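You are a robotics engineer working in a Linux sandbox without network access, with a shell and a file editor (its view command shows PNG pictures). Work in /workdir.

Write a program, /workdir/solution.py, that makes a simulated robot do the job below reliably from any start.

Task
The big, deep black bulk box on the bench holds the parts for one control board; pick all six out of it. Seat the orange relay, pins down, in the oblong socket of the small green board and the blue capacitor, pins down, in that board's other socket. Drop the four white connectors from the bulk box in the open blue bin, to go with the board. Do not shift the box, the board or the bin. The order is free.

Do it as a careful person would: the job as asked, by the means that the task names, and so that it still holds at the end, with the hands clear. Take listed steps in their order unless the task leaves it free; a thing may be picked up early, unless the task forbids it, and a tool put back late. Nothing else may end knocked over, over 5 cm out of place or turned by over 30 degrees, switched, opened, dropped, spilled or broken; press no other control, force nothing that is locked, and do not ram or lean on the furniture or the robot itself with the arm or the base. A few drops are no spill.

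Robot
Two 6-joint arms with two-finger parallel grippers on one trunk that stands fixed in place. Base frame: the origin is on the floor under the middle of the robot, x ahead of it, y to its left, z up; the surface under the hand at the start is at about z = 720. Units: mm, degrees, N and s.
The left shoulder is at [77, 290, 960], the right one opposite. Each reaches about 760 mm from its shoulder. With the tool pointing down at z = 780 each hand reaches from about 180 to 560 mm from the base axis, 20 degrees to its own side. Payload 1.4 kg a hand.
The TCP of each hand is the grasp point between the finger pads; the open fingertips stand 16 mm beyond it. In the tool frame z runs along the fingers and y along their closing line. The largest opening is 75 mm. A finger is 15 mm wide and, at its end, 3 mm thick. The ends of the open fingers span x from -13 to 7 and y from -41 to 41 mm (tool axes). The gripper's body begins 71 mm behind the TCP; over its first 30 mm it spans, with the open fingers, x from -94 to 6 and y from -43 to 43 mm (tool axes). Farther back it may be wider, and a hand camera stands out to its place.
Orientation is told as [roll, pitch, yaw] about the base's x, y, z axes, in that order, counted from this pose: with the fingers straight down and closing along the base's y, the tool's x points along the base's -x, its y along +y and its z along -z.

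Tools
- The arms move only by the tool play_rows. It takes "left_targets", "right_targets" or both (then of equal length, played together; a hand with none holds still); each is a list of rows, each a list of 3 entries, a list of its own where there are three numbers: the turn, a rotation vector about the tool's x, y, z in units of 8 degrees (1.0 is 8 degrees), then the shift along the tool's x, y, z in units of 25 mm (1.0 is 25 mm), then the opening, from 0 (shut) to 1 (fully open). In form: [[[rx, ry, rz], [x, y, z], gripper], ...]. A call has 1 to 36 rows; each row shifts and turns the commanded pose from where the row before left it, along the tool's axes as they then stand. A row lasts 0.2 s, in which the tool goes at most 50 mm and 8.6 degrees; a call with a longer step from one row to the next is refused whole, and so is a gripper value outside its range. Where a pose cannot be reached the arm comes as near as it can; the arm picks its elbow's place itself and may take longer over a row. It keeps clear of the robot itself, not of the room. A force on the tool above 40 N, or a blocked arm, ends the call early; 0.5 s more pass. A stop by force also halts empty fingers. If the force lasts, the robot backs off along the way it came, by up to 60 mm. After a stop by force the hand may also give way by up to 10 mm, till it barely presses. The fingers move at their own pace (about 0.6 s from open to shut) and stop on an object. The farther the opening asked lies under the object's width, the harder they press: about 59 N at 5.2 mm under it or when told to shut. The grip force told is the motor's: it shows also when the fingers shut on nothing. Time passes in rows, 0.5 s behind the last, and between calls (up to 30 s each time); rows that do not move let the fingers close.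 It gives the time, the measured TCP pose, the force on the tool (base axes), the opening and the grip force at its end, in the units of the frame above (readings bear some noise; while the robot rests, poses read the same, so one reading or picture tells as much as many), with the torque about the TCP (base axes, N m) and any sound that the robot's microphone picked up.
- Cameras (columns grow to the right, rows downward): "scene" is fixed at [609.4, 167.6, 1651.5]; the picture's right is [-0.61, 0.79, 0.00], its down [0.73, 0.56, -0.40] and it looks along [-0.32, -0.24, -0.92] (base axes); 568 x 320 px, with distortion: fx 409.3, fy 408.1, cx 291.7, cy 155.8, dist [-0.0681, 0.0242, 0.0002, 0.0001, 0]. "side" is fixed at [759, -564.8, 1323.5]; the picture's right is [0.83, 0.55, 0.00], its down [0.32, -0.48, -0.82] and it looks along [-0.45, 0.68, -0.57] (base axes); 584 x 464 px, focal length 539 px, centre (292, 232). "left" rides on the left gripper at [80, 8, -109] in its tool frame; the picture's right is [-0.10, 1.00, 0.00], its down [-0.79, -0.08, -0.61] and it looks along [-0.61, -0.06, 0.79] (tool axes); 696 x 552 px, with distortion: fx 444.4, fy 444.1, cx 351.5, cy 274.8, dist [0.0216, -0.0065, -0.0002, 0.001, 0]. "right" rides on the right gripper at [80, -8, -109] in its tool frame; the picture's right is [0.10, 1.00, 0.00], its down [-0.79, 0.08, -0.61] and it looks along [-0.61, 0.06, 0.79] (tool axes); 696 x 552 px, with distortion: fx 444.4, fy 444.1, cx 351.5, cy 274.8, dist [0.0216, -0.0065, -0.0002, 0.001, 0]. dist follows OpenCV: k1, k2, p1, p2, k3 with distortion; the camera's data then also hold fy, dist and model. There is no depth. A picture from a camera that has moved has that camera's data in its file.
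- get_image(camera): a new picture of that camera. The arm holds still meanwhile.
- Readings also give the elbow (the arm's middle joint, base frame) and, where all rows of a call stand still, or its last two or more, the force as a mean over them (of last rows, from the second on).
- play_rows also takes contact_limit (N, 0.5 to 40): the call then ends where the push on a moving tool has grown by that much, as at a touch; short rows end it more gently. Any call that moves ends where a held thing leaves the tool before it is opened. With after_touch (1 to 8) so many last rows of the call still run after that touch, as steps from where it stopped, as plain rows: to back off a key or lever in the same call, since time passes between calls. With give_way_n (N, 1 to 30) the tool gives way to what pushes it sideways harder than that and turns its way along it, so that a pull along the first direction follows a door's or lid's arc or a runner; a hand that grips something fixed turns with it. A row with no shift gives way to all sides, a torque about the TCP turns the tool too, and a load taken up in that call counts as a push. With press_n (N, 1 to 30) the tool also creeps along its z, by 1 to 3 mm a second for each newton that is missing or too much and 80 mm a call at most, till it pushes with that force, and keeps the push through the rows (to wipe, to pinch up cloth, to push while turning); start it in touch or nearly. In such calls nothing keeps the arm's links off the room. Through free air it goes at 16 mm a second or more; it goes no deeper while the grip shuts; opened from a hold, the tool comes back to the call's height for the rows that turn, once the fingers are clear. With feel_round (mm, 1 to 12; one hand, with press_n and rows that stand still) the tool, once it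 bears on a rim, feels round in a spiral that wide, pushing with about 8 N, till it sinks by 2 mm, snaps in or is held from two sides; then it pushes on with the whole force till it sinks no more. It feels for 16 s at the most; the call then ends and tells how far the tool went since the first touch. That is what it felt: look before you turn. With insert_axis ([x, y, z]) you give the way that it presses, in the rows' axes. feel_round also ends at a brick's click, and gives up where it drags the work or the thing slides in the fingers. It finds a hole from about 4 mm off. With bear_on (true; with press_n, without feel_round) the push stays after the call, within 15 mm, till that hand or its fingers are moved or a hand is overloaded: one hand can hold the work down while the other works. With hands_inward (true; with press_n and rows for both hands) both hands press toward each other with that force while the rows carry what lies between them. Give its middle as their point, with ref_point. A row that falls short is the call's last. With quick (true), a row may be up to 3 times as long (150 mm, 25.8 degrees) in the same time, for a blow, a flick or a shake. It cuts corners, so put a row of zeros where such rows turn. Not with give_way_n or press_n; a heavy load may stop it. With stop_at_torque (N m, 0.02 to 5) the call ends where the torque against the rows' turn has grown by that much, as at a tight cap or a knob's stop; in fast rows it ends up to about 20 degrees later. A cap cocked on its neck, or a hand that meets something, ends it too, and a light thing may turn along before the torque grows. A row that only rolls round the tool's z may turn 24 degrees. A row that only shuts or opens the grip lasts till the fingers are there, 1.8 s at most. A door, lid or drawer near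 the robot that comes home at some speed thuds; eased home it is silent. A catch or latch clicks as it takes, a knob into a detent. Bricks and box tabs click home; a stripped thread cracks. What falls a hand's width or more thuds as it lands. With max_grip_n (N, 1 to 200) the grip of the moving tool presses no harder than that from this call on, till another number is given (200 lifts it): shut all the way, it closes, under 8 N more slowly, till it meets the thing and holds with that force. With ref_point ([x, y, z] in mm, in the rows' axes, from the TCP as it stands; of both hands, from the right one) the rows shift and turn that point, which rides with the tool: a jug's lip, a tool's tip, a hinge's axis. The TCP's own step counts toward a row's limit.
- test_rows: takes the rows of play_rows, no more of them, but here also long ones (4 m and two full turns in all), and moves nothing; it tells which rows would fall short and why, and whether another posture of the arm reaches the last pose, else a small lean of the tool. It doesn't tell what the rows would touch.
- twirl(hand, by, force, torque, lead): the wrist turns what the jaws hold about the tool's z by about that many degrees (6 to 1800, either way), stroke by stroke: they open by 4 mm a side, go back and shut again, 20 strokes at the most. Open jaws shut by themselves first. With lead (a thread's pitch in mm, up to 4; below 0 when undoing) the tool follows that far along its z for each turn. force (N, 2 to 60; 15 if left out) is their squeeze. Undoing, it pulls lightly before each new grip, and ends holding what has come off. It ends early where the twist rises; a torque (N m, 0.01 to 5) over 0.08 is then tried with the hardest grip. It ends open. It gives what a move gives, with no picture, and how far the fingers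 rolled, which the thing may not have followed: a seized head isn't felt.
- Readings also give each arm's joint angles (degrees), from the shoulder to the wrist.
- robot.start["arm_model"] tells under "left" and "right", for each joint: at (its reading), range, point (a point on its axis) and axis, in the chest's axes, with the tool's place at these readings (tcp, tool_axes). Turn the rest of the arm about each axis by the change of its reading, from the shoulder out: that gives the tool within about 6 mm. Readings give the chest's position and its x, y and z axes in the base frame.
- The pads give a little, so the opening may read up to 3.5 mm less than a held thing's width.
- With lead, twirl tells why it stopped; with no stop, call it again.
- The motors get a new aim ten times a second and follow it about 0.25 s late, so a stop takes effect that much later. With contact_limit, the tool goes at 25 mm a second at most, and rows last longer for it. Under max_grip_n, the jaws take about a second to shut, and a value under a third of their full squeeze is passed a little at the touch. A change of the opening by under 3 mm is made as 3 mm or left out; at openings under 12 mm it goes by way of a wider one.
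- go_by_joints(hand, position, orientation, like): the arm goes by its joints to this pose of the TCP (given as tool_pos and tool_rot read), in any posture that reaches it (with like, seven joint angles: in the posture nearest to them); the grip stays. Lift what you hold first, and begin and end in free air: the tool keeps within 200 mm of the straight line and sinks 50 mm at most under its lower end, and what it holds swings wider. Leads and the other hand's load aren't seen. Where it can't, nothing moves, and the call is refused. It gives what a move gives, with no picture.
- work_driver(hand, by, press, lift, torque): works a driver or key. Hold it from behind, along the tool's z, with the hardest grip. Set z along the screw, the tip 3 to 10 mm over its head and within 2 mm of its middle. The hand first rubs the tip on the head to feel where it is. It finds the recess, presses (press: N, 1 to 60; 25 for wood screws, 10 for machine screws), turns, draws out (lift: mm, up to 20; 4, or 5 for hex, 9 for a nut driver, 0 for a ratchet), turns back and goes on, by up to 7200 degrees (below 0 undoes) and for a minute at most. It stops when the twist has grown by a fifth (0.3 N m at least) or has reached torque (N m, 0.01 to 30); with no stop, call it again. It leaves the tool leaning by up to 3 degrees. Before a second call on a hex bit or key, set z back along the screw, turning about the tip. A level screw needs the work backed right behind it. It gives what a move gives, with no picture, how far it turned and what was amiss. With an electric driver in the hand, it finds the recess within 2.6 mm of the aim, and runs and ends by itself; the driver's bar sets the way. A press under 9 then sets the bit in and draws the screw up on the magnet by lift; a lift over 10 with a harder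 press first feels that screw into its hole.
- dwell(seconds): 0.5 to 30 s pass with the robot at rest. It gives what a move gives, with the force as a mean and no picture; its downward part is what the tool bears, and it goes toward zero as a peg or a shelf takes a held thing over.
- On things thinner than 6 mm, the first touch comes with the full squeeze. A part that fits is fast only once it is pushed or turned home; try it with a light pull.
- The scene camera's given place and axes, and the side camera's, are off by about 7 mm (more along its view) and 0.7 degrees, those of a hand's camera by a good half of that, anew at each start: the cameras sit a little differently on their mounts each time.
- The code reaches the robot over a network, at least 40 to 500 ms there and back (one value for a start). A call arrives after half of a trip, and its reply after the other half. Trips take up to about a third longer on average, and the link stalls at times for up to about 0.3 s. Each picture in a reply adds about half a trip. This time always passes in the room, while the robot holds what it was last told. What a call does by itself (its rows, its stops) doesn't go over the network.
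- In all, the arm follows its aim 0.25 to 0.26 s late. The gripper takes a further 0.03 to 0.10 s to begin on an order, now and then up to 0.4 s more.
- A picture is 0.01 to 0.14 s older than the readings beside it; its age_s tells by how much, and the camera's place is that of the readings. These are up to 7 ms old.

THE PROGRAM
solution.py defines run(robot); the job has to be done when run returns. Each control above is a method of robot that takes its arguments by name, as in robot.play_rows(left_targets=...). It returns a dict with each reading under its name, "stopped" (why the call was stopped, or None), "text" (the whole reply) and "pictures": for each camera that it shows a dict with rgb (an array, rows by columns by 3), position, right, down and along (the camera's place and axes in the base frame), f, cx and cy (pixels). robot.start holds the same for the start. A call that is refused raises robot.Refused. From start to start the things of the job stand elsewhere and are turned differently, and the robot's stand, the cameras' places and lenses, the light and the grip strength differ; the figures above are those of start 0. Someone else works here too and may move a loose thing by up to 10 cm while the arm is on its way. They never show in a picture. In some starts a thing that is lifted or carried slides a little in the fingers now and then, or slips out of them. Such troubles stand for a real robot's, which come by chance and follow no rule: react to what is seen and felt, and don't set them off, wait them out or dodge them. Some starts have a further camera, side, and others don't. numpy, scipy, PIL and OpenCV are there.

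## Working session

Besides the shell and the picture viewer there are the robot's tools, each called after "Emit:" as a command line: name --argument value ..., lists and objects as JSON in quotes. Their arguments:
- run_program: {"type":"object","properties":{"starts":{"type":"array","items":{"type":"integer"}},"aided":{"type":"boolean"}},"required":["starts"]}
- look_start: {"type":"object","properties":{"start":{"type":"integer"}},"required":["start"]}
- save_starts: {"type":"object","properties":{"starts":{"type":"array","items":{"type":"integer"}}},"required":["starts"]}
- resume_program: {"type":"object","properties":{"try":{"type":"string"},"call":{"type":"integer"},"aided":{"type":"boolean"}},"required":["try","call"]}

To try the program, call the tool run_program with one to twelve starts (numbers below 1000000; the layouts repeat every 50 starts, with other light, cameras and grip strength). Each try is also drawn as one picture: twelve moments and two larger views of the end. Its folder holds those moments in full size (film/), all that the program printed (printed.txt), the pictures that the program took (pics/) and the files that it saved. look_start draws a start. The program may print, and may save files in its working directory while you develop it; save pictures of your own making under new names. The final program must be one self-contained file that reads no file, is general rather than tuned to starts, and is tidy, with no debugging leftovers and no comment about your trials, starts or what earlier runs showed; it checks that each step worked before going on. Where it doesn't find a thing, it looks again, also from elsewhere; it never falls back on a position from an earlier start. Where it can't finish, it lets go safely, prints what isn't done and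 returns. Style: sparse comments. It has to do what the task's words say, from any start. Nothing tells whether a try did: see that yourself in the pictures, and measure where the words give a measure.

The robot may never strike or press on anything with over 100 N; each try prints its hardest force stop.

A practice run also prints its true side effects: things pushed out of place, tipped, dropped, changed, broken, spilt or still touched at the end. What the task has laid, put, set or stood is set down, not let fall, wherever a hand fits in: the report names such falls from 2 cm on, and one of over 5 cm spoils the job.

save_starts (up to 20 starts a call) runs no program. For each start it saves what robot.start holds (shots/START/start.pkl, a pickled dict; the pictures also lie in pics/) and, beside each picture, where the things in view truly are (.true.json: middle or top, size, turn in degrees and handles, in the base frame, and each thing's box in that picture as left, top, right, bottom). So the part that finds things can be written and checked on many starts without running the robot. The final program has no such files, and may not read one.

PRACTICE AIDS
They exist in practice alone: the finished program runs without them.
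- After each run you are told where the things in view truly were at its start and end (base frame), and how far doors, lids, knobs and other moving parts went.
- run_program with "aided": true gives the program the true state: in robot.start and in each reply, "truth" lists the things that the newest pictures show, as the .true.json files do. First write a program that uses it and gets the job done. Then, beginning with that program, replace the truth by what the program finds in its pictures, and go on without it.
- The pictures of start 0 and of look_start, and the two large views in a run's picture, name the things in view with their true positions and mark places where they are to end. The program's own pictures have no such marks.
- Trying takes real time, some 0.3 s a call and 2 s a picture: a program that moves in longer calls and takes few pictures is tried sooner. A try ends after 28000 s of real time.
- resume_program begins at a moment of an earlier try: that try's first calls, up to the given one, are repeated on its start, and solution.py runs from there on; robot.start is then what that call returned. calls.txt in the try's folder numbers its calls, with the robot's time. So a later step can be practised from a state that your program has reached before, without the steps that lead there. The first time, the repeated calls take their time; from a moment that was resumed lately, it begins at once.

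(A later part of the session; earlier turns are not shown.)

Emit:
run_program --starts '[340,341,342,343,344,345,346,347,348,349]'

```text
start 340: the program ran to its end; ended at 408 s after 214 calls; force stops 0; side effects: none; picture: runs/041_start340/film.png
truly, at the start (base frame, mm): orange relay middle [360.0, 105.0, 736.0], turned -90.0 degrees; green board relay socket top [268.0, -133.0, 728.0], turned 61.0 degrees; blue capacitor middle [420.0, 105.0, 738.0], turned -90.0 degrees; green board capacitor socket top [296.0, -80.0, 728.0], turned 61.0 degrees; white connector middle [420.0, 200.0, 732.0], turned -70.0 degrees; blue parts bin middle [595.0, 10.0, 745.0], turned -90.0 degrees; white connector middle [425.0, 160.0, 732.0], turned -20.0 degrees; white connector middle [365.0, 200.0, 732.0], turned -90.0 degrees; white connector middle [360.0, 160.0, 732.0], turned -45.0 degrees; black bulk box middle [380.0, 160.0, 762.0], turned 0.0 degrees; green control board middle [295.0, -108.0, 727.0], turned 61.0 degrees; board brush middle [560.0, 180.0, 736.0], turned 0.0 degrees; parts scale tare button middle [554.0, 285.0, 739.0], slid to -0.0 (shut 0.0, open 2.0); flux remover spray button middle [670.0, 185.0, 862.0], slid to -0.0 (shut 0.0, open 3.0); flux remover can middle [670.0, 185.0, 785.0], turned -90.0 degrees; job card middle [400.0, 500.0, 720.0], turned -90.0 degrees
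truly, at the end (base frame, mm): orange relay middle [265.0, -133.0, 737.0], turned -118.0 degrees; green board relay socket top [268.0, -133.0, 725.0], turned 62.0 degrees; blue capacitor middle [293.0, -81.0, 742.0], turned 38.0 degrees; green board capacitor socket top [296.0, -80.0, 728.0], turned 62.0 degrees; white connector middle [608.0, -66.0, 731.0], turned -160.0 degrees; blue parts bin middle [595.0, 10.0, 745.0], turned -90.0 degrees; white connector middle [630.0, 58.0, 733.0], turned 86.0 degrees; white connector middle [587.0, -28.0, 732.0], turned -61.0 degrees; white connector middle [624.0, -1.0, 731.0], turned 80.0 degrees; blue wiping cloth middle [482.0, -542.0, 801.0], its own corners [[359.0, -416.0, 801.0], [355.0, -655.0, 802.0], [596.0, -662.0, 801.0], [601.0, -423.0, 801.0]], 100% lying open; job card middle [400.0, 500.0, 720.0], turned -90.0 degrees; black bulk box middle [380.0, 160.0, 762.0], turned 0.0 degrees; parts scale tare button middle [554.0, 285.0, 739.0], slid to -0.0 (shut 0.0, open 2.0); green control board middle [295.0, -108.0, 727.0], turned 62.0 degrees; board brush middle [560.0, 180.0, 736.0], turned 0.0 degrees; top cabinet drawer middle [474.0, -540.0, 670.0], slid to 0.0 (shut 0.0, open 420.0)
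truly, parts that move: parts scale tare button slides from 0 (shut) to 2 (open) mm: -0 at the start, -0 to -0 on the way, -0 at the end; flux remover spray button slides from 0 (shut) to 3 (open) mm: -0 at the start, -0 to -0 on the way, -0 at the end; top cabinet drawer slides from 0 (shut) to 420 (open) mm: 0 at the start, 0 to 0 on the way, 0 at the end; print button slides from 0 (shut) to 3 (open) mm: -0 at the start, -0 to -0 on the way, -0 at the end; label printer switch turns from 0 (shut) to 60 (open) degrees: 0 at the start, 0 to 0 on the way, 0 at the end

start 341: the program ran to its end; ended at 378 s after 219 calls; force stops 0; side effects: none; picture: runs/041_start341/film.png
truly, at the start (base frame, mm): orange relay middle [310.0, 105.0, 736.0], turned -90.0 degrees; green board relay socket top [313.0, -176.0, 728.0], turned 10.0 degrees; blue capacitor middle [370.0, 105.0, 738.0], turned -90.0 degrees; green board capacitor socket top [372.0, -165.0, 728.0], turned 10.0 degrees; white connector middle [370.0, 200.0, 732.0], turned -70.0 degrees; blue parts bin middle [545.0, 10.0, 745.0], turned -90.0 degrees; white connector middle [375.0, 160.0, 732.0], turned -20.0 degrees; white connector middle [315.0, 200.0, 732.0], turned -90.0 degrees; white connector middle [310.0, 160.0, 732.0], turned -45.0 degrees; black bulk box middle [330.0, 160.0, 762.0], turned 0.0 degrees; green control board middle [350.0, -181.0, 727.0], turned 10.0 degrees; board brush middle [510.0, 180.0, 736.0], turned 0.0 degrees; parts scale tare button middle [504.0, 285.0, 739.0], slid to -0.0 (shut 0.0, open 2.0); flux remover spray button middle [620.0, 185.0, 862.0], slid to -0.0 (shut 0.0, open 3.0); sponge middle [530.0, -160.0, 736.0]; flux remover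 can middle [620.0, 185.0, 785.0], turned -90.0 degrees
truly, at the end (base frame, mm): orange relay middle [313.0, -175.0, 740.0], turned -170.0 degrees; green board relay socket top [313.0, -176.0, 728.0], turned 10.0 degrees; blue capacitor middle [372.0, -165.0, 742.0], turned -152.0 degrees; green board capacitor socket top [372.0, -165.0, 728.0], turned 10.0 degrees; white connector middle [508.0, -56.0, 732.0], turned 88.0 degrees; blue parts bin middle [545.0, 10.0, 745.0], turned -90.0 degrees; white connector middle [574.0, 42.0, 731.0], turned -138.0 degrees; white connector middle [544.0, -26.0, 732.0], turned -32.0 degrees; white connector middle [543.0, 12.0, 733.0], turned 79.0 degrees; blue wiping cloth middle [432.0, -542.0, 801.0], its own corners [[309.0, -416.0, 801.0], [305.0, -655.0, 802.0], [546.0, -662.0, 801.0], [551.0, -423.0, 801.0]], 100% lying open; parts scale tare button middle [504.0, 285.0, 739.0], slid to -0.0 (shut 0.0, open 2.0); job card middle [350.0, 500.0, 720.0], turned -90.0 degrees; green control board middle [350.0, -181.0, 727.0], turned 10.0 degrees; black bulk box middle [330.0, 160.0, 762.0], turned 0.0 degrees; board brush middle [510.0, 180.0, 736.0], turned 0.0 degrees; flux remover spray button middle [620.0, 185.0, 862.0], slid to -0.0 (shut 0.0, open 3.0)
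truly, parts that move: parts scale tare button slides from 0 (shut) to 2 (open) mm: -0 at the start, -0 to -0 on the way, -0 at the end; flux remover spray button slides from 0 (shut) to 3 (open) mm: -0 at the start, -0 to -0 on the way, -0 at the end; print button slides from 0 (shut) to 3 (open) mm: -0 at the start, -0 to -0 on the way, -0 at the end; label printer switch turns from 0 (shut) to 60 (open) degrees: 0 at the start, 0 to 0 on the way, 0 at the end; top cabinet drawer slides from 0 (shut) to 420 (open) mm: 0 at the start, 0 to 0 on the way, 0 at the end

start 342: the program ran to its end; ended at 621 s after 296 calls; force stops 0; side effects: none; picture: runs/041_start342/film.png
truly, at the start (base frame, mm): orange relay middle [360.0, 105.0, 736.0], turned -90.0 degrees; green board relay socket top [264.0, -153.0, 728.0], turned 32.0 degrees; blue capacitor middle [420.0, 105.0, 738.0], turned -90.0 degrees; green board capacitor socket top [315.0, -122.0, 728.0], turned 32.0 degrees; white connector middle [420.0, 200.0, 732.0], turned -70.0 degrees; blue parts bin middle [595.0, 10.0, 745.0], turned -90.0 degrees; white connector middle [425.0, 160.0, 732.0], turned -20.0 degrees; white connector middle [365.0, 200.0, 732.0], turned -90.0 degrees; white connector middle [360.0, 160.0, 732.0], turned -45.0 degrees; green control board middle [300.0, -145.0, 727.0], turned 32.0 degrees; black bulk box middle [380.0, 160.0, 762.0], turned 0.0 degrees; sponge middle [580.0, -160.0, 736.0]; parts scale tare button middle [554.0, 285.0, 739.0], slid to -0.0 (shut 0.0, open 2.0); board brush middle [560.0, 180.0, 736.0], turned 0.0 degrees; flux remover spray button middle [670.0, 185.0, 862.0], slid to -0.0 (shut 0.0, open 3.0); job card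 middle [400.0, 500.0, 720.0], turned -90.0 degrees
truly, at the end (base frame, mm): orange relay middle [262.0, -152.0, 737.0], turned 33.0 degrees; green board relay socket top [264.0, -153.0, 725.0], turned 32.0 degrees; blue capacitor middle [313.0, -122.0, 742.0], turned 111.0 degrees; green board capacitor socket top [315.0, -121.0, 728.0], turned 32.0 degrees; white connector middle [602.0, 29.0, 732.0], turned 73.0 degrees; blue parts bin middle [595.0, 10.0, 745.0], turned -90.0 degrees; white connector middle [581.0, 41.0, 732.0], turned -165.0 degrees; white connector middle [584.0, -56.0, 733.0], turned -71.0 degrees; white connector middle [594.0, -14.0, 732.0], turned 65.0 degrees; blue wiping cloth middle [482.0, -542.0, 801.0], its own corners [[360.0, -416.0, 801.0], [355.0, -655.0, 802.0], [597.0, -662.0, 801.0], [601.0, -423.0, 801.0]], 100% lying open; job card middle [400.0, 500.0, 720.0], turned -90.0 degrees; black bulk box middle [380.0, 160.0, 762.0], turned 0.0 degrees; green control board middle [300.0, -145.0, 727.0], turned 32.0 degrees; parts scale tare button middle [554.0, 285.0, 739.0], slid to -0.0 (shut 0.0, open 2.0); board brush middle [560.0, 180.0, 736.0], turned 0.0 degrees; top cabinet drawer middle [474.0, -540.0, 670.0], slid to 0.0 (shut 0.0, open 420.0)
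truly, parts that move: parts scale tare button slides from 0 (shut) to 2 (open) mm: -0 at the start, -0 to -0 on the way, -0 at the end; flux remover spray button slides from 0 (shut) to 3 (open) mm: -0 at the start, -0 to -0 on the way, -0 at the end; top cabinet drawer slides from 0 (shut) to 420 (open) mm: 0 at the start, 0 to 0 on the way, 0 at the end; print button slides from 0 (shut) to 3 (open) mm: -0 at the start, -0 to -0 on the way, -0 at the end; label printer switch turns from 0 (shut) to 60 (open) degrees: 0 at the start, 0 to 0 on the way, 0 at the end

start 343: the program ran to its end; ended at 434 s after 266 calls; force stops 0; side effects: none; picture: runs/041_start343/film.png
truly, at the start (base frame, mm): orange relay middle [310.0, 55.0, 736.0], turned -90.0 degrees; green board relay socket top [241.0, -188.0, 728.0], turned 104.0 degrees; blue capacitor middle [370.0, 55.0, 738.0], turned -90.0 degrees; green board capacitor socket top [226.0, -130.0, 728.0], turned 104.0 degrees; white connector middle [370.0, 150.0, 732.0], turned -70.0 degrees; blue parts bin middle [545.0, -40.0, 745.0], turned -90.0 degrees; white connector middle [375.0, 110.0, 732.0], turned -20.0 degrees; white connector middle [315.0, 150.0, 732.0], turned -90.0 degrees; white connector middle [310.0, 110.0, 732.0], turned -45.0 degrees; black bulk box middle [330.0, 110.0, 762.0], turned 0.0 degrees; parts scale tare button middle [504.0, 235.0, 739.0], slid to -0.0 (shut 0.0, open 2.0); board brush middle [510.0, 130.0, 736.0], turned 0.0 degrees; green control board middle [244.0, -151.0, 727.0], turned 104.0 degrees; flux remover spray button middle [620.0, 135.0, 862.0], slid to -0.0 (shut 0.0, open 3.0); flux remover can middle [620.0, 135.0, 785.0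], turned -90.0 degrees; parts scale middle [590.0, 290.0, 729.0], turned -90.0 degrees
truly, at the end (base frame, mm): orange relay middle [239.0, -187.0, 740.0], turned -76.0 degrees; green board relay socket top [241.0, -188.0, 728.0], turned 104.0 degrees; blue capacitor middle [226.0, -130.0, 742.0], turned -87.0 degrees; green board capacitor socket top [226.0, -130.0, 728.0], turned 104.0 degrees; white connector middle [523.0, -107.0, 732.0], turned -76.0 degrees; blue parts bin middle [545.0, -40.0, 745.0], turned -90.0 degrees; white connector middle [549.0, -74.0, 731.0], turned -118.0 degrees; white connector middle [541.0, -6.0, 732.0], turned -19.0 degrees; white connector middle [555.0, -52.0, 731.0], turned 8.0 degrees; job card middle [350.0, 450.0, 720.0], turned -90.0 degrees; parts scale tare button middle [504.0, 235.0, 739.0], slid to -0.0 (shut 0.0, open 2.0); blue wiping cloth middle [432.0, -592.0, 801.0], its own corners [[309.0, -466.0, 801.0], [305.0, -705.0, 802.0], [546.0, -712.0, 801.0], [551.0, -473.0, 801.0]], 100% lying open; green control board middle [244.0, -151.0, 727.0], turned 104.0 degrees; sponge middle [530.0, -210.0, 736.0]; black bulk box middle [330.0, 110.0, 762.0], turned 0.0 degrees; parts scale middle [590.0, 290.0, 729.0], turned -90.0 degrees
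truly, parts that move: parts scale tare button slides from 0 (shut) to 2 (open) mm: -0 at the start, -0 to -0 on the way, -0 at the end; flux remover spray button slides from 0 (shut) to 3 (open) mm: -0 at the start, -0 to -0 on the way, -0 at the end; print button slides from 0 (shut) to 3 (open) mm: -0 at the start, -0 to -0 on the way, -0 at the end; label printer switch turns from 0 (shut) to 60 (open) degrees: 0 at the start, 0 to 0 on the way, 0 at the end

start 344: the program ran to its end; ended at 385 s after 196 calls; force stops 0; side effects: none; picture: runs/041_start344/film.png
truly, at the start (base frame, mm): orange relay middle [360.0, 5.0, 736.0], turned -90.0 degrees; green board relay socket top [352.0, -205.0, 728.0], turned 95.0 degrees; blue capacitor middle [420.0, 5.0, 738.0], turned -90.0 degrees; green board capacitor socket top [347.0, -145.0, 728.0], turned 95.0 degrees; white connector middle [420.0, 100.0, 732.0], turned -70.0 degrees; blue parts bin middle [595.0, -90.0, 745.0], turned -90.0 degrees; white connector middle [425.0, 60.0, 732.0], turned -20.0 degrees; white connector middle [365.0, 100.0, 732.0], turned -90.0 degrees; white connector middle [360.0, 60.0, 732.0], turned -45.0 degrees; green control board middle [361.0, -169.0, 727.0], turned 95.0 degrees; black bulk box middle [380.0, 60.0, 762.0], turned 0.0 degrees; sponge middle [580.0, -260.0, 736.0]; board brush middle [560.0, 80.0, 736.0], turned 0.0 degrees; parts scale tare button middle [554.0, 185.0, 739.0], slid to -0.0 (shut 0.0, open 2.0); flux remover spray button middle [670.0, 85.0, 862.0], slid to -0.0 (shut 0.0, open 3.0); tub lid middle [750.0, -260.0, 776.0], turned -90.0 degrees
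truly, at the end (base frame, mm): orange relay middle [351.0, -206.0, 740.0], turned -85.0 degrees; green board relay socket top [352.0, -205.0, 728.0], turned 95.0 degrees; blue capacitor middle [347.0, -146.0, 742.0], turned 90.0 degrees; green board capacitor socket top [347.0, -145.0, 728.0], turned 95.0 degrees; white connector middle [622.0, -149.0, 732.0], turned -100.0 degrees; blue parts bin middle [595.0, -90.0, 745.0], turned -90.0 degrees; white connector middle [593.0, -108.0, 731.0], turned -131.0 degrees; white connector middle [585.0, -79.0, 732.0], turned 111.0 degrees; white connector middle [608.0, -165.0, 731.0], turned 74.0 degrees; job card middle [400.0, 400.0, 720.0], turned -90.0 degrees; green control board middle [361.0, -169.0, 727.0], turned 95.0 degrees; blue ink pad middle [400.0, 550.0, 726.0], turned -90.0 degrees; sponge middle [580.0, -260.0, 736.0]; parts scale tare button middle [554.0, 185.0, 739.0], slid to -0.0 (shut 0.0, open 2.0); blue wiping cloth middle [482.0, -642.0, 801.0], its own corners [[359.0, -516.0, 801.0], [355.0, -755.0, 802.0], [596.0, -762.0, 801.0], [601.0, -523.0, 801.0]], 100% lying open; black bulk box middle [380.0, 60.0, 762.0], turned 0.0 degrees
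truly, parts that move: parts scale tare button slides from 0 (shut) to 2 (open) mm: -0 at the start, -0 to -0 on the way, -0 at the end; flux remover spray button slides from 0 (shut) to 3 (open) mm: -0 at the start, -0 to -0 on the way, -0 at the end; top cabinet drawer slides from 0 (shut) to 420 (open) mm: 0 at the start, 0 to 0 on the way, 0 at the end; print button slides from 0 (shut) to 3 (open) mm: -0 at the start, -0 to -0 on the way, -0 at the end; label printer switch turns from 0 (shut) to 60 (open) degrees: 0 at the start, 0 to 0 on the way, 0 at the end

start 345: the program ran to its end; ended at 419 s after 229 calls; force stops 0; side effects: none; picture: runs/041_start345/film.png
truly, at the start (base frame, mm): orange relay middle [410.0, 55.0, 736.0], turned -90.0 degrees; green board relay socket top [420.0, -162.0, 728.0], turned 99.0 degrees; blue capacitor middle [470.0, 55.0, 738.0], turned -90.0 degrees; green board capacitor socket top [411.0, -102.0, 728.0], turned 99.0 degrees; white connector middle [470.0, 150.0, 732.0], turned -70.0 degrees; blue parts bin middle [645.0, -40.0, 745.0], turned -90.0 degrees; white connector middle [475.0, 110.0, 732.0], turned -20.0 degrees; white connector middle [415.0, 150.0, 732.0], turned -90.0 degrees; white connector middle [410.0, 110.0, 732.0], turned -45.0 degrees; green control board middle [427.0, -125.0, 727.0], turned 99.0 degrees; black bulk box middle [430.0, 110.0, 762.0], turned 0.0 degrees; board brush middle [610.0, 130.0, 736.0], turned 0.0 degrees; parts scale tare button middle [604.0, 235.0, 739.0], slid to -0.0 (shut 0.0, open 2.0); sponge middle [630.0, -210.0, 736.0]; flux remover spray button middle [720.0, 135.0, 862.0], slid to -0.0 (shut 0.0, open 3.0); job card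 middle [450.0, 450.0, 720.0], turned -90.0 degrees
truly, at the end (base frame, mm): orange relay middle [421.0, -160.0, 740.0], turned -81.0 degrees; green board relay socket top [420.0, -161.0, 728.0], turned 99.0 degrees; blue capacitor middle [411.0, -102.0, 742.0], turned 99.0 degrees; green board capacitor socket top [411.0, -102.0, 728.0], turned 99.0 degrees; white connector middle [618.0, -92.0, 732.0], turned -21.0 degrees; blue parts bin middle [645.0, -40.0, 745.0], turned -90.0 degrees; white connector middle [622.0, -74.0, 731.0], turned 110.0 degrees; white connector middle [658.0, -109.0, 732.0], turned -157.0 degrees; white connector middle [655.0, -58.0, 732.0], turned 67.0 degrees; job card middle [450.0, 450.0, 720.0], turned -90.0 degrees; green control board middle [427.0, -125.0, 727.0], turned 99.0 degrees; black bulk box middle [430.0, 110.0, 762.0], turned 0.0 degrees; blue wiping cloth middle [532.0, -592.0, 801.0], its own corners [[409.0, -466.0, 801.0], [405.0, -705.0, 802.0], [646.0, -712.0, 801.0], [651.0, -473.0, 801.0]], 100% lying open; parts scale tare button middle [604.0, 235.0, 739.0], slid to -0.0 (shut 0.0, open 2.0); sponge middle [630.0, -210.0, 736.0]; board brush middle [610.0, 130.0, 736.0], turned 0.0 degrees
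truly, parts that move: parts scale tare button slides from 0 (shut) to 2 (open) mm: -0 at the start, -0 to -0 on the way, -0 at the end; flux remover spray button slides from 0 (shut) to 3 (open) mm: -0 at the start, -0 to -0 on the way, -0 at the end; top cabinet drawer slides from 0 (shut) to 420 (open) mm: 0 at the start, 0 to 0 on the way, 0 at the end; print button slides from 0 (shut) to 3 (open) mm: -0 at the start, -0 to -0 on the way, -0 at the end; label printer switch turns from 0 (shut) to 60 (open) degrees: 0 at the start, 0 to 0 on the way, 0 at the end

start 346: the program ran to its end; ended at 385 s after 217 calls; force stops 0; side effects: none; picture: runs/041_start346/film.png
truly, at the start (base frame, mm): orange relay middle [310.0, 55.0, 736.0], turned -90.0 degrees; green board relay socket top [296.0, -236.0, 728.0], turned -177.0 degrees; blue capacitor middle [370.0, 55.0, 738.0], turned -90.0 degrees; green board capacitor socket top [236.0, -239.0, 728.0], turned -177.0 degrees; white connector middle [370.0, 150.0, 732.0], turned -70.0 degrees; blue parts bin middle [545.0, -40.0, 745.0], turned -90.0 degrees; white connector middle [375.0, 110.0, 732.0], turned -20.0 degrees; white connector middle [315.0, 150.0, 732.0], turned -90.0 degrees; white connector middle [310.0, 110.0, 732.0], turned -45.0 degrees; black bulk box middle [330.0, 110.0, 762.0], turned 0.0 degrees; green control board middle [260.0, -226.0, 727.0], turned -177.0 degrees; parts scale tare button middle [504.0, 235.0, 739.0], slid to -0.0 (shut 0.0, open 2.0); board brush middle [510.0, 130.0, 736.0], turned 0.0 degrees; flux remover spray button middle [620.0, 135.0, 862.0], slid to -0.0 (shut 0.0, open 3.0); sponge middle [530.0, -210.0, 736.0]; flux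 remover can middle [620.0, 135.0, 785.0], turned -90.0 degrees
truly, at the end (base frame, mm): orange relay middle [296.0, -237.0, 740.0], turned 180.0 degrees; green board relay socket top [295.0, -236.0, 728.0], turned -177.0 degrees; blue capacitor middle [235.0, -240.0, 742.0], turned -129.0 degrees; green board capacitor socket top [235.0, -239.0, 728.0], turned -177.0 degrees; white connector middle [562.0, -12.0, 731.0], turned -107.0 degrees; blue parts bin middle [545.0, -40.0, 745.0], turned -90.0 degrees; white connector middle [560.0, -77.0, 733.0], turned 84.0 degrees; white connector middle [553.0, -50.0, 731.0], turned -120.0 degrees; white connector middle [542.0, 29.0, 731.0], turned 53.0 degrees; job card middle [350.0, 450.0, 720.0], turned -90.0 degrees; green control board middle [260.0, -226.0, 727.0], turned -177.0 degrees; parts scale tare button middle [504.0, 235.0, 739.0], slid to -0.0 (shut 0.0, open 2.0); blue wiping cloth middle [432.0, -592.0, 801.0], its own corners [[310.0, -466.0, 801.0], [305.0, -705.0, 802.0], [547.0, -712.0, 801.0], [551.0, -473.0, 801.0]], 100% lying open; sponge middle [530.0, -210.0, 736.0]; black bulk box middle [330.0, 110.0, 762.0], turned 0.0 degrees; blue ink pad middle [350.0, 600.0, 726.0], turned -90.0 degrees
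truly, parts that move: parts scale tare button slides from 0 (shut) to 2 (open) mm: -0 at the start, -0 to -0 on the way, -0 at the end; flux remover spray button slides from 0 (shut) to 3 (open) mm: -0 at the start, -0 to -0 on the way, -0 at the end; print button slides from 0 (shut) to 3 (open) mm: -0 at the start, -0 to -0 on the way, -0 at the end; label printer switch turns from 0 (shut) to 60 (open) degrees: 0 at the start, 0 to 0 on the way, 0 at the end

start 347: the program ran to its end; ended at 465 s after 235 calls; force stops 0; side effects: none; picture: runs/041_start347/film.png
truly, at the start (base frame, mm): orange relay middle [360.0, 55.0, 736.0], turned -90.0 degrees; green board relay socket top [318.0, -259.0, 728.0], turned 129.0 degrees; blue capacitor middle [420.0, 55.0, 738.0], turned -90.0 degrees; green board capacitor socket top [281.0, -212.0, 728.0], turned 129.0 degrees; white connector middle [420.0, 150.0, 732.0], turned -70.0 degrees; blue parts bin middle [595.0, -40.0, 745.0], turned -90.0 degrees; white connector middle [425.0, 110.0, 732.0], turned -20.0 degrees; white connector middle [365.0, 150.0, 732.0], turned -90.0 degrees; white connector middle [360.0, 110.0, 732.0], turned -45.0 degrees; black bulk box middle [380.0, 110.0, 762.0], turned 0.0 degrees; green control board middle [306.0, -224.0, 727.0], turned 129.0 degrees; parts scale tare button middle [554.0, 235.0, 739.0], slid to -0.0 (shut 0.0, open 2.0); board brush middle [560.0, 130.0, 736.0], turned 0.0 degrees; flux remover spray button middle [670.0, 135.0, 862.0], slid to -0.0 (shut 0.0, open 3.0); job card middle [400.0, 450.0, 720.0], turned -90.0 degrees; sponge middle [580.0, -210.0, 736.0]
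truly, at the end (base frame, mm): orange relay middle [316.0, -261.0, 737.0], turned -51.0 degrees; green board relay socket top [318.0, -259.0, 725.0], turned 129.0 degrees; blue capacitor middle [281.0, -214.0, 742.0], turned 84.0 degrees; green board capacitor socket top [281.0, -213.0, 728.0], turned 129.0 degrees; white connector middle [583.0, -17.0, 732.0], turned 53.0 degrees; blue parts bin middle [595.0, -40.0, 745.0], turned -90.0 degrees; white connector middle [572.0, -67.0, 732.0], turned -152.0 degrees; white connector middle [599.0, -95.0, 731.0], turned -63.0 degrees; white connector middle [600.0, -52.0, 731.0], turned -46.0 degrees; green control board middle [306.0, -225.0, 727.0], turned 129.0 degrees; job card middle [400.0, 450.0, 720.0], turned -90.0 degrees; blue wiping cloth middle [482.0, -592.0, 801.0], its own corners [[360.0, -466.0, 801.0], [355.0, -705.0, 802.0], [597.0, -712.0, 801.0], [601.0, -473.0, 801.0]], 100% lying open; black bulk box middle [380.0, 110.0, 762.0], turned 0.0 degrees; parts scale tare button middle [554.0, 235.0, 739.0], slid to -0.0 (shut 0.0, open 2.0); blue ink pad middle [400.0, 600.0, 726.0], turned -90.0 degrees; sponge middle [580.0, -210.0, 736.0]
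truly, parts that move: parts scale tare button slides from 0 (shut) to 2 (open) mm: -0 at the start, -0 to -0 on the way, -0 at the end; flux remover spray button slides from 0 (shut) to 3 (open) mm: -0 at the start, -0 to -0 on the way, -0 at the end; print button slides from 0 (shut) to 3 (open) mm: -0 at the start, -0 to -0 on the way, -0 at the end; label printer switch turns from 0 (shut) to 60 (open) degrees: 0 at the start, 0 to 0 on the way, 0 at the end; top cabinet drawer slides from 0 (shut) to 420 (open) mm: 0 at the start, 0 to 0 on the way, 0 at the end

start 348: the program ran to its end; ended at 581 s after 321 calls; force stops 0; side effects: none; picture: runs/041_start348/film.png
truly, at the start (base frame, mm): orange relay middle [410.0, 105.0, 736.0], turned -90.0 degrees; green board relay socket top [374.0, -100.0, 728.0], turned 38.0 degrees; blue capacitor middle [470.0, 105.0, 738.0], turned -90.0 degrees; green board capacitor socket top [421.0, -63.0, 728.0], turned 38.0 degrees; white connector middle [470.0, 200.0, 732.0], turned -70.0 degrees; blue parts bin middle [645.0, 10.0, 745.0], turned -90.0 degrees; white connector middle [475.0, 160.0, 732.0], turned -20.0 degrees; white connector middle [415.0, 200.0, 732.0], turned -90.0 degrees; white connector middle [410.0, 160.0, 732.0], turned -45.0 degrees; green control board middle [409.0, -88.0, 727.0], turned 38.0 degrees; black bulk box middle [430.0, 160.0, 762.0], turned 0.0 degrees; board brush middle [610.0, 180.0, 736.0], turned 0.0 degrees; parts scale tare button middle [604.0, 285.0, 739.0], slid to -0.0 (shut 0.0, open 2.0); sponge middle [630.0, -160.0, 736.0]; job card middle [450.0, 500.0, 720.0], turned -90.0 degrees
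truly, at the end (base frame, mm): orange relay middle [372.0, -101.0, 740.0], turned -141.0 degrees; green board relay socket top [374.0, -101.0, 728.0], turned 38.0 degrees; blue capacitor middle [422.0, -63.0, 742.0], turned -170.0 degrees; green board capacitor socket top [421.0, -63.0, 728.0], turned 38.0 degrees; white connector middle [681.0, -18.0, 731.0], turned 139.0 degrees; blue parts bin middle [645.0, 10.0, 745.0], turned -90.0 degrees; white connector middle [646.0, -32.0, 732.0], turned -102.0 degrees; white connector middle [611.0, -63.0, 732.0], turned 24.0 degrees; white connector middle [625.0, -15.0, 732.0], turned 33.0 degrees; black bulk box middle [430.0, 160.0, 762.0], turned 0.0 degrees; job card middle [450.0, 500.0, 720.0], turned -90.0 degrees; blue wiping cloth middle [532.0, -542.0, 801.0], its own corners [[409.0, -416.0, 801.0], [405.0, -655.0, 802.0], [646.0, -662.0, 801.0], [651.0, -423.0, 801.0]], 100% lying open; parts scale tare button middle [604.0, 285.0, 739.0], slid to -0.0 (shut 0.0, open 2.0); green control board middle [409.0, -88.0, 727.0], turned 38.0 degrees; board brush middle [610.0, 180.0, 736.0], turned 0.0 degrees; top cabinet drawer middle [524.0, -540.0, 670.0], slid to 0.0 (shut 0.0, open 420.0)
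truly, parts that move: parts scale tare button slides from 0 (shut) to 2 (open) mm: -0 at the start, -0 to -0 on the way, -0 at the end; top cabinet drawer slides from 0 (shut) to 420 (open) mm: 0 at the start, 0 to 0 on the way, 0 at the end; flux remover spray button slides from 0 (shut) to 3 (open) mm: -0 at the start, -0 to -0 on the way, -0 at the end; print button slides from 0 (shut) to 3 (open) mm: -0 at the start, -0 to -0 on the way, -0 at the end; label printer switch turns from 0 (shut) to 60 (open) degrees: 0 at the start, 0 to 0 on the way, 0 at the end

start 349: the program ran to its end; ended at 504 s after 277 calls; force stops 0; side effects: none; picture: runs/041_start349/film.png
truly, at the start (base frame, mm): orange relay middle [410.0, 55.0, 736.0], turned -90.0 degrees; green board relay socket top [370.0, -161.0, 728.0], turned -25.0 degrees; blue capacitor middle [470.0, 55.0, 738.0], turned -90.0 degrees; green board capacitor socket top [425.0, -187.0, 728.0], turned -25.0 degrees; white connector middle [470.0, 150.0, 732.0], turned -70.0 degrees; blue parts bin middle [645.0, -40.0, 745.0], turned -90.0 degrees; white connector middle [475.0, 110.0, 732.0], turned -20.0 degrees; white connector middle [415.0, 150.0, 732.0], turned -90.0 degrees; white connector middle [410.0, 110.0, 732.0], turned -45.0 degrees; green control board middle [397.0, -187.0, 727.0], turned -25.0 degrees; black bulk box middle [430.0, 110.0, 762.0], turned 0.0 degrees; sponge middle [630.0, -210.0, 736.0]; parts scale tare button middle [604.0, 235.0, 739.0], slid to -0.0 (shut 0.0, open 2.0); board brush middle [610.0, 130.0, 736.0], turned 0.0 degrees; job card middle [450.0, 450.0, 720.0], turned -90.0 degrees
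truly, at the end (base frame, mm): orange relay middle [371.0, -160.0, 740.0], turned -26.0 degrees; green board relay socket top [370.0, -161.0, 728.0], turned -25.0 degrees; blue capacitor middle [425.0, -186.0, 742.0], turned 170.0 degrees; green board capacitor socket top [425.0, -187.0, 728.0], turned -25.0 degrees; white connector middle [665.0, -117.0, 733.0], turned 5.0 degrees; blue parts bin middle [645.0, -40.0, 745.0], turned -90.0 degrees; white connector middle [656.0, -54.0, 731.0], turned 113.0 degrees; white connector middle [697.0, -45.0, 731.0], turned -62.0 degrees; white connector middle [679.0, -101.0, 731.0], turned 16.0 degrees; job card middle [450.0, 450.0, 720.0], turned -90.0 degrees; green control board middle [397.0, -187.0, 727.0], turned -25.0 degrees; black bulk box middle [430.0, 109.0, 762.0], turned 0.0 degrees; blue wiping cloth middle [532.0, -592.0, 801.0], its own corners [[409.0, -466.0, 801.0], [405.0, -705.0, 802.0], [646.0, -712.0, 801.0], [651.0, -473.0, 801.0]], 100% lying open; blue ink pad middle [450.0, 600.0, 726.0], turned -90.0 degrees; parts scale tare button middle [604.0, 235.0, 739.0], slid to -0.0 (shut 0.0, open 2.0); sponge middle [630.0, -210.0, 736.0]
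truly, parts that move: parts scale tare button slides from 0 (shut) to 2 (open) mm: -0 at the start, -0 to -0 on the way, -0 at the end; top cabinet drawer slides from 0 (shut) to 420 (open) mm: 0 at the start, 0 to 0 on the way, 0 at the end; flux remover spray button slides from 0 (shut) to 3 (open) mm: -0 at the start, -0 to -0 on the way, -0 at the end; print button slides from 0 (shut) to 3 (open) mm: -0 at the start, -0 to -0 on the way, -0 at the end; label printer switch turns from 0 (shut) to 60 (open) degrees: 0 at the start, 0 to 0 on the way, 0 at the end
```

View /workdir/runs/041_start340/film.png

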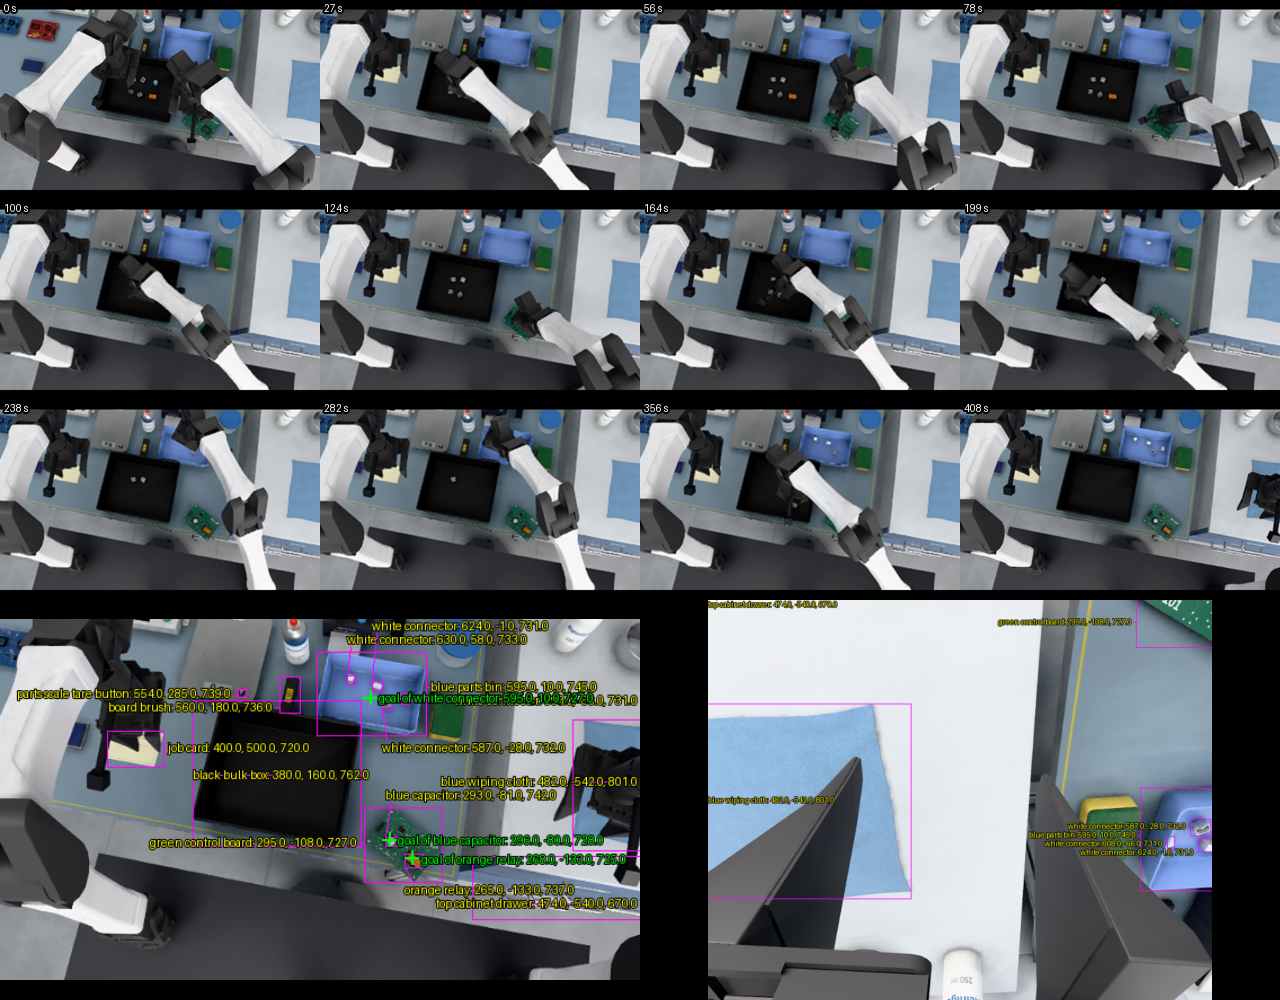

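```bash
cd /workdir/runs; for d in 041_*; do echo $d $(wc -c < $d/printed.txt) $(ls $d | tr '\n' ' '); cat $d/printed.txt | head -5; done; head -30 041_start348/calls.txt; cat ../dev/pv.py ../dev/pc.py
```

```text
041_start340 0 calls.txt film film.png pics printed.txt solution.py
041_start341 0 calls.txt film film.png pics printed.txt solution.py
041_start342 0 calls.txt film film.png pics printed.txt solution.py
041_start343 0 calls.txt film film.png pics printed.txt solution.py
041_start344 0 calls.txt film film.png pics printed.txt solution.py
041_start345 0 calls.txt film film.png pics printed.txt solution.py
041_start346 0 calls.txt film film.png pics printed.txt solution.py
041_start347 0 calls.txt film film.png pics printed.txt solution.py
041_start348 0 calls.txt film film.png pics printed.txt solution.py
041_start349 0 calls.txt film film.png pics printed.txt solution.py
1 3.2 s play_rows
2 3.2 s get_image
3 8.5 s play_rows
4 8.6 s get_image
5 15.9 s play_rows
6 15.9 s get_image
7 19.2 s play_rows
8 19.2 s get_image
9 22.5 s play_rows
10 22.6 s get_image
11 26.5 s play_rows
12 26.5 s get_image
13 29.4 s play_rows
14 29.4 s get_image
15 32.3 s play_rows
16 32.4 s get_image
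17 34.8 s play_rows
18 34.9 s get_image
19 38.8 s play_rows
20 38.8 s get_image
21 41.6 s play_rows
22 41.6 s get_image
23 44.2 s play_rows
24 44.2 s get_image
25 47.0 s play_rows
26 47.1 s get_image
27 50.0 s play_rows
28 51.4 s play_rows
29 53.3 s play_rows
30 54.7 s play_rows
# pv.py run from to scale cols [side] : montage of the program's own pictures
import sys,glob,cv2,json,numpy as np
r,a,b,sc,cols=sys.argv[1],int(sys.argv[2]),int(sys.argv[3]),float(sys.argv[4]),int(sys.argv[5]);ims=[]
for f in sorted(glob.glob(f'/workdir/runs/{r}/pics/*.png')):
    n=int(f.split('/')[-1].split('_')[0])
    if a<=n<=b and ('left' in f or 'right' in f):
        im=cv2.imread(f)[:470];im=np.uint8(255*(im/255)**.8);im=cv2.resize(im,None,fx=sc,fy=sc,interpolation=cv2.INTER_AREA)
        p=json.load(open(f[:-3]+'json'))['position'];cv2.putText(im,f"{f.split('/')[-1][:5]} {np.round(p).astype(int)}",(3,12),0,.42,(0,255,255),1);ims.append(im)
while len(ims)%cols: ims.append(0*ims[0])
cv2.imwrite('/tmp/a.png',np.vstack([np.hstack(ims[i:i+cols]) for i in range(0,len(ims),cols)]))
import sys,glob
r=sys.argv[1];P=sorted(f.split('/')[-1] for f in glob.glob(f'/workdir/runs/{r}/pics/*.png') if '/000_' not in f)
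C=[l.split() for l in open(f'/workdir/runs/{r}/calls.txt') if 'get_image' in l]
print(len(P),len(C),[(p[:5],c[0],c[1]) for p,c in zip(P,C) if int(sys.argv[2])<=int(p[:3])<=int(sys.argv[3])])
```

```bash
cd /workdir/dev; cat > lastb.py <<'E'
import sys,glob,cv2,numpy as np
ims=[]
for d in sorted(glob.glob(f'/workdir/runs/{sys.argv[1]}_*')):
    f=sorted(glob.glob(d+'/pics/*right.png'))[-1];im=cv2.imread(f);b,g,r=im.astype(float).transpose(2,0,1)
    m=(r>1.5*g)&(g>1.3*b)&(r>90)
    n,l,s,c=cv2.connectedComponentsWithStats(m.astype(np.uint8));x,y=c[1+np.argmax(s[1:,4])]
    o=cv2.resize(cv2.getRectSubPix(im,(220,220),(x,y)),None,fx=1.7,fy=1.7,interpolation=cv2.INTER_CUBIC)
    cv2.putText(o,d[-3:],(3,14),0,.5,(0,255,255),1);ims.append(o)
while len(ims)%4: ims.append(0*ims[0])
cv2.imwrite('/tmp/a.png',np.vstack([np.hstack(ims[i:i+4]) for i in range(0,len(ims),4)]))
E
python3 lastb.py 041; for d in ../runs/041_*; do echo $d $(ls $d/pics/*left.png | wc -l) $(ls $d/pics/*right.png | wc -l); done
```

```text
../runs/041_start340 13 70
../runs/041_start341 13 73
../runs/041_start342 12 104
../runs/041_start343 2 101
../runs/041_start344 2 75
../runs/041_start345 12 76
../runs/041_start346 2 87
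../runs/041_start347 15 74
../runs/041_start348 42 81
../runs/041_start349 32 73
```

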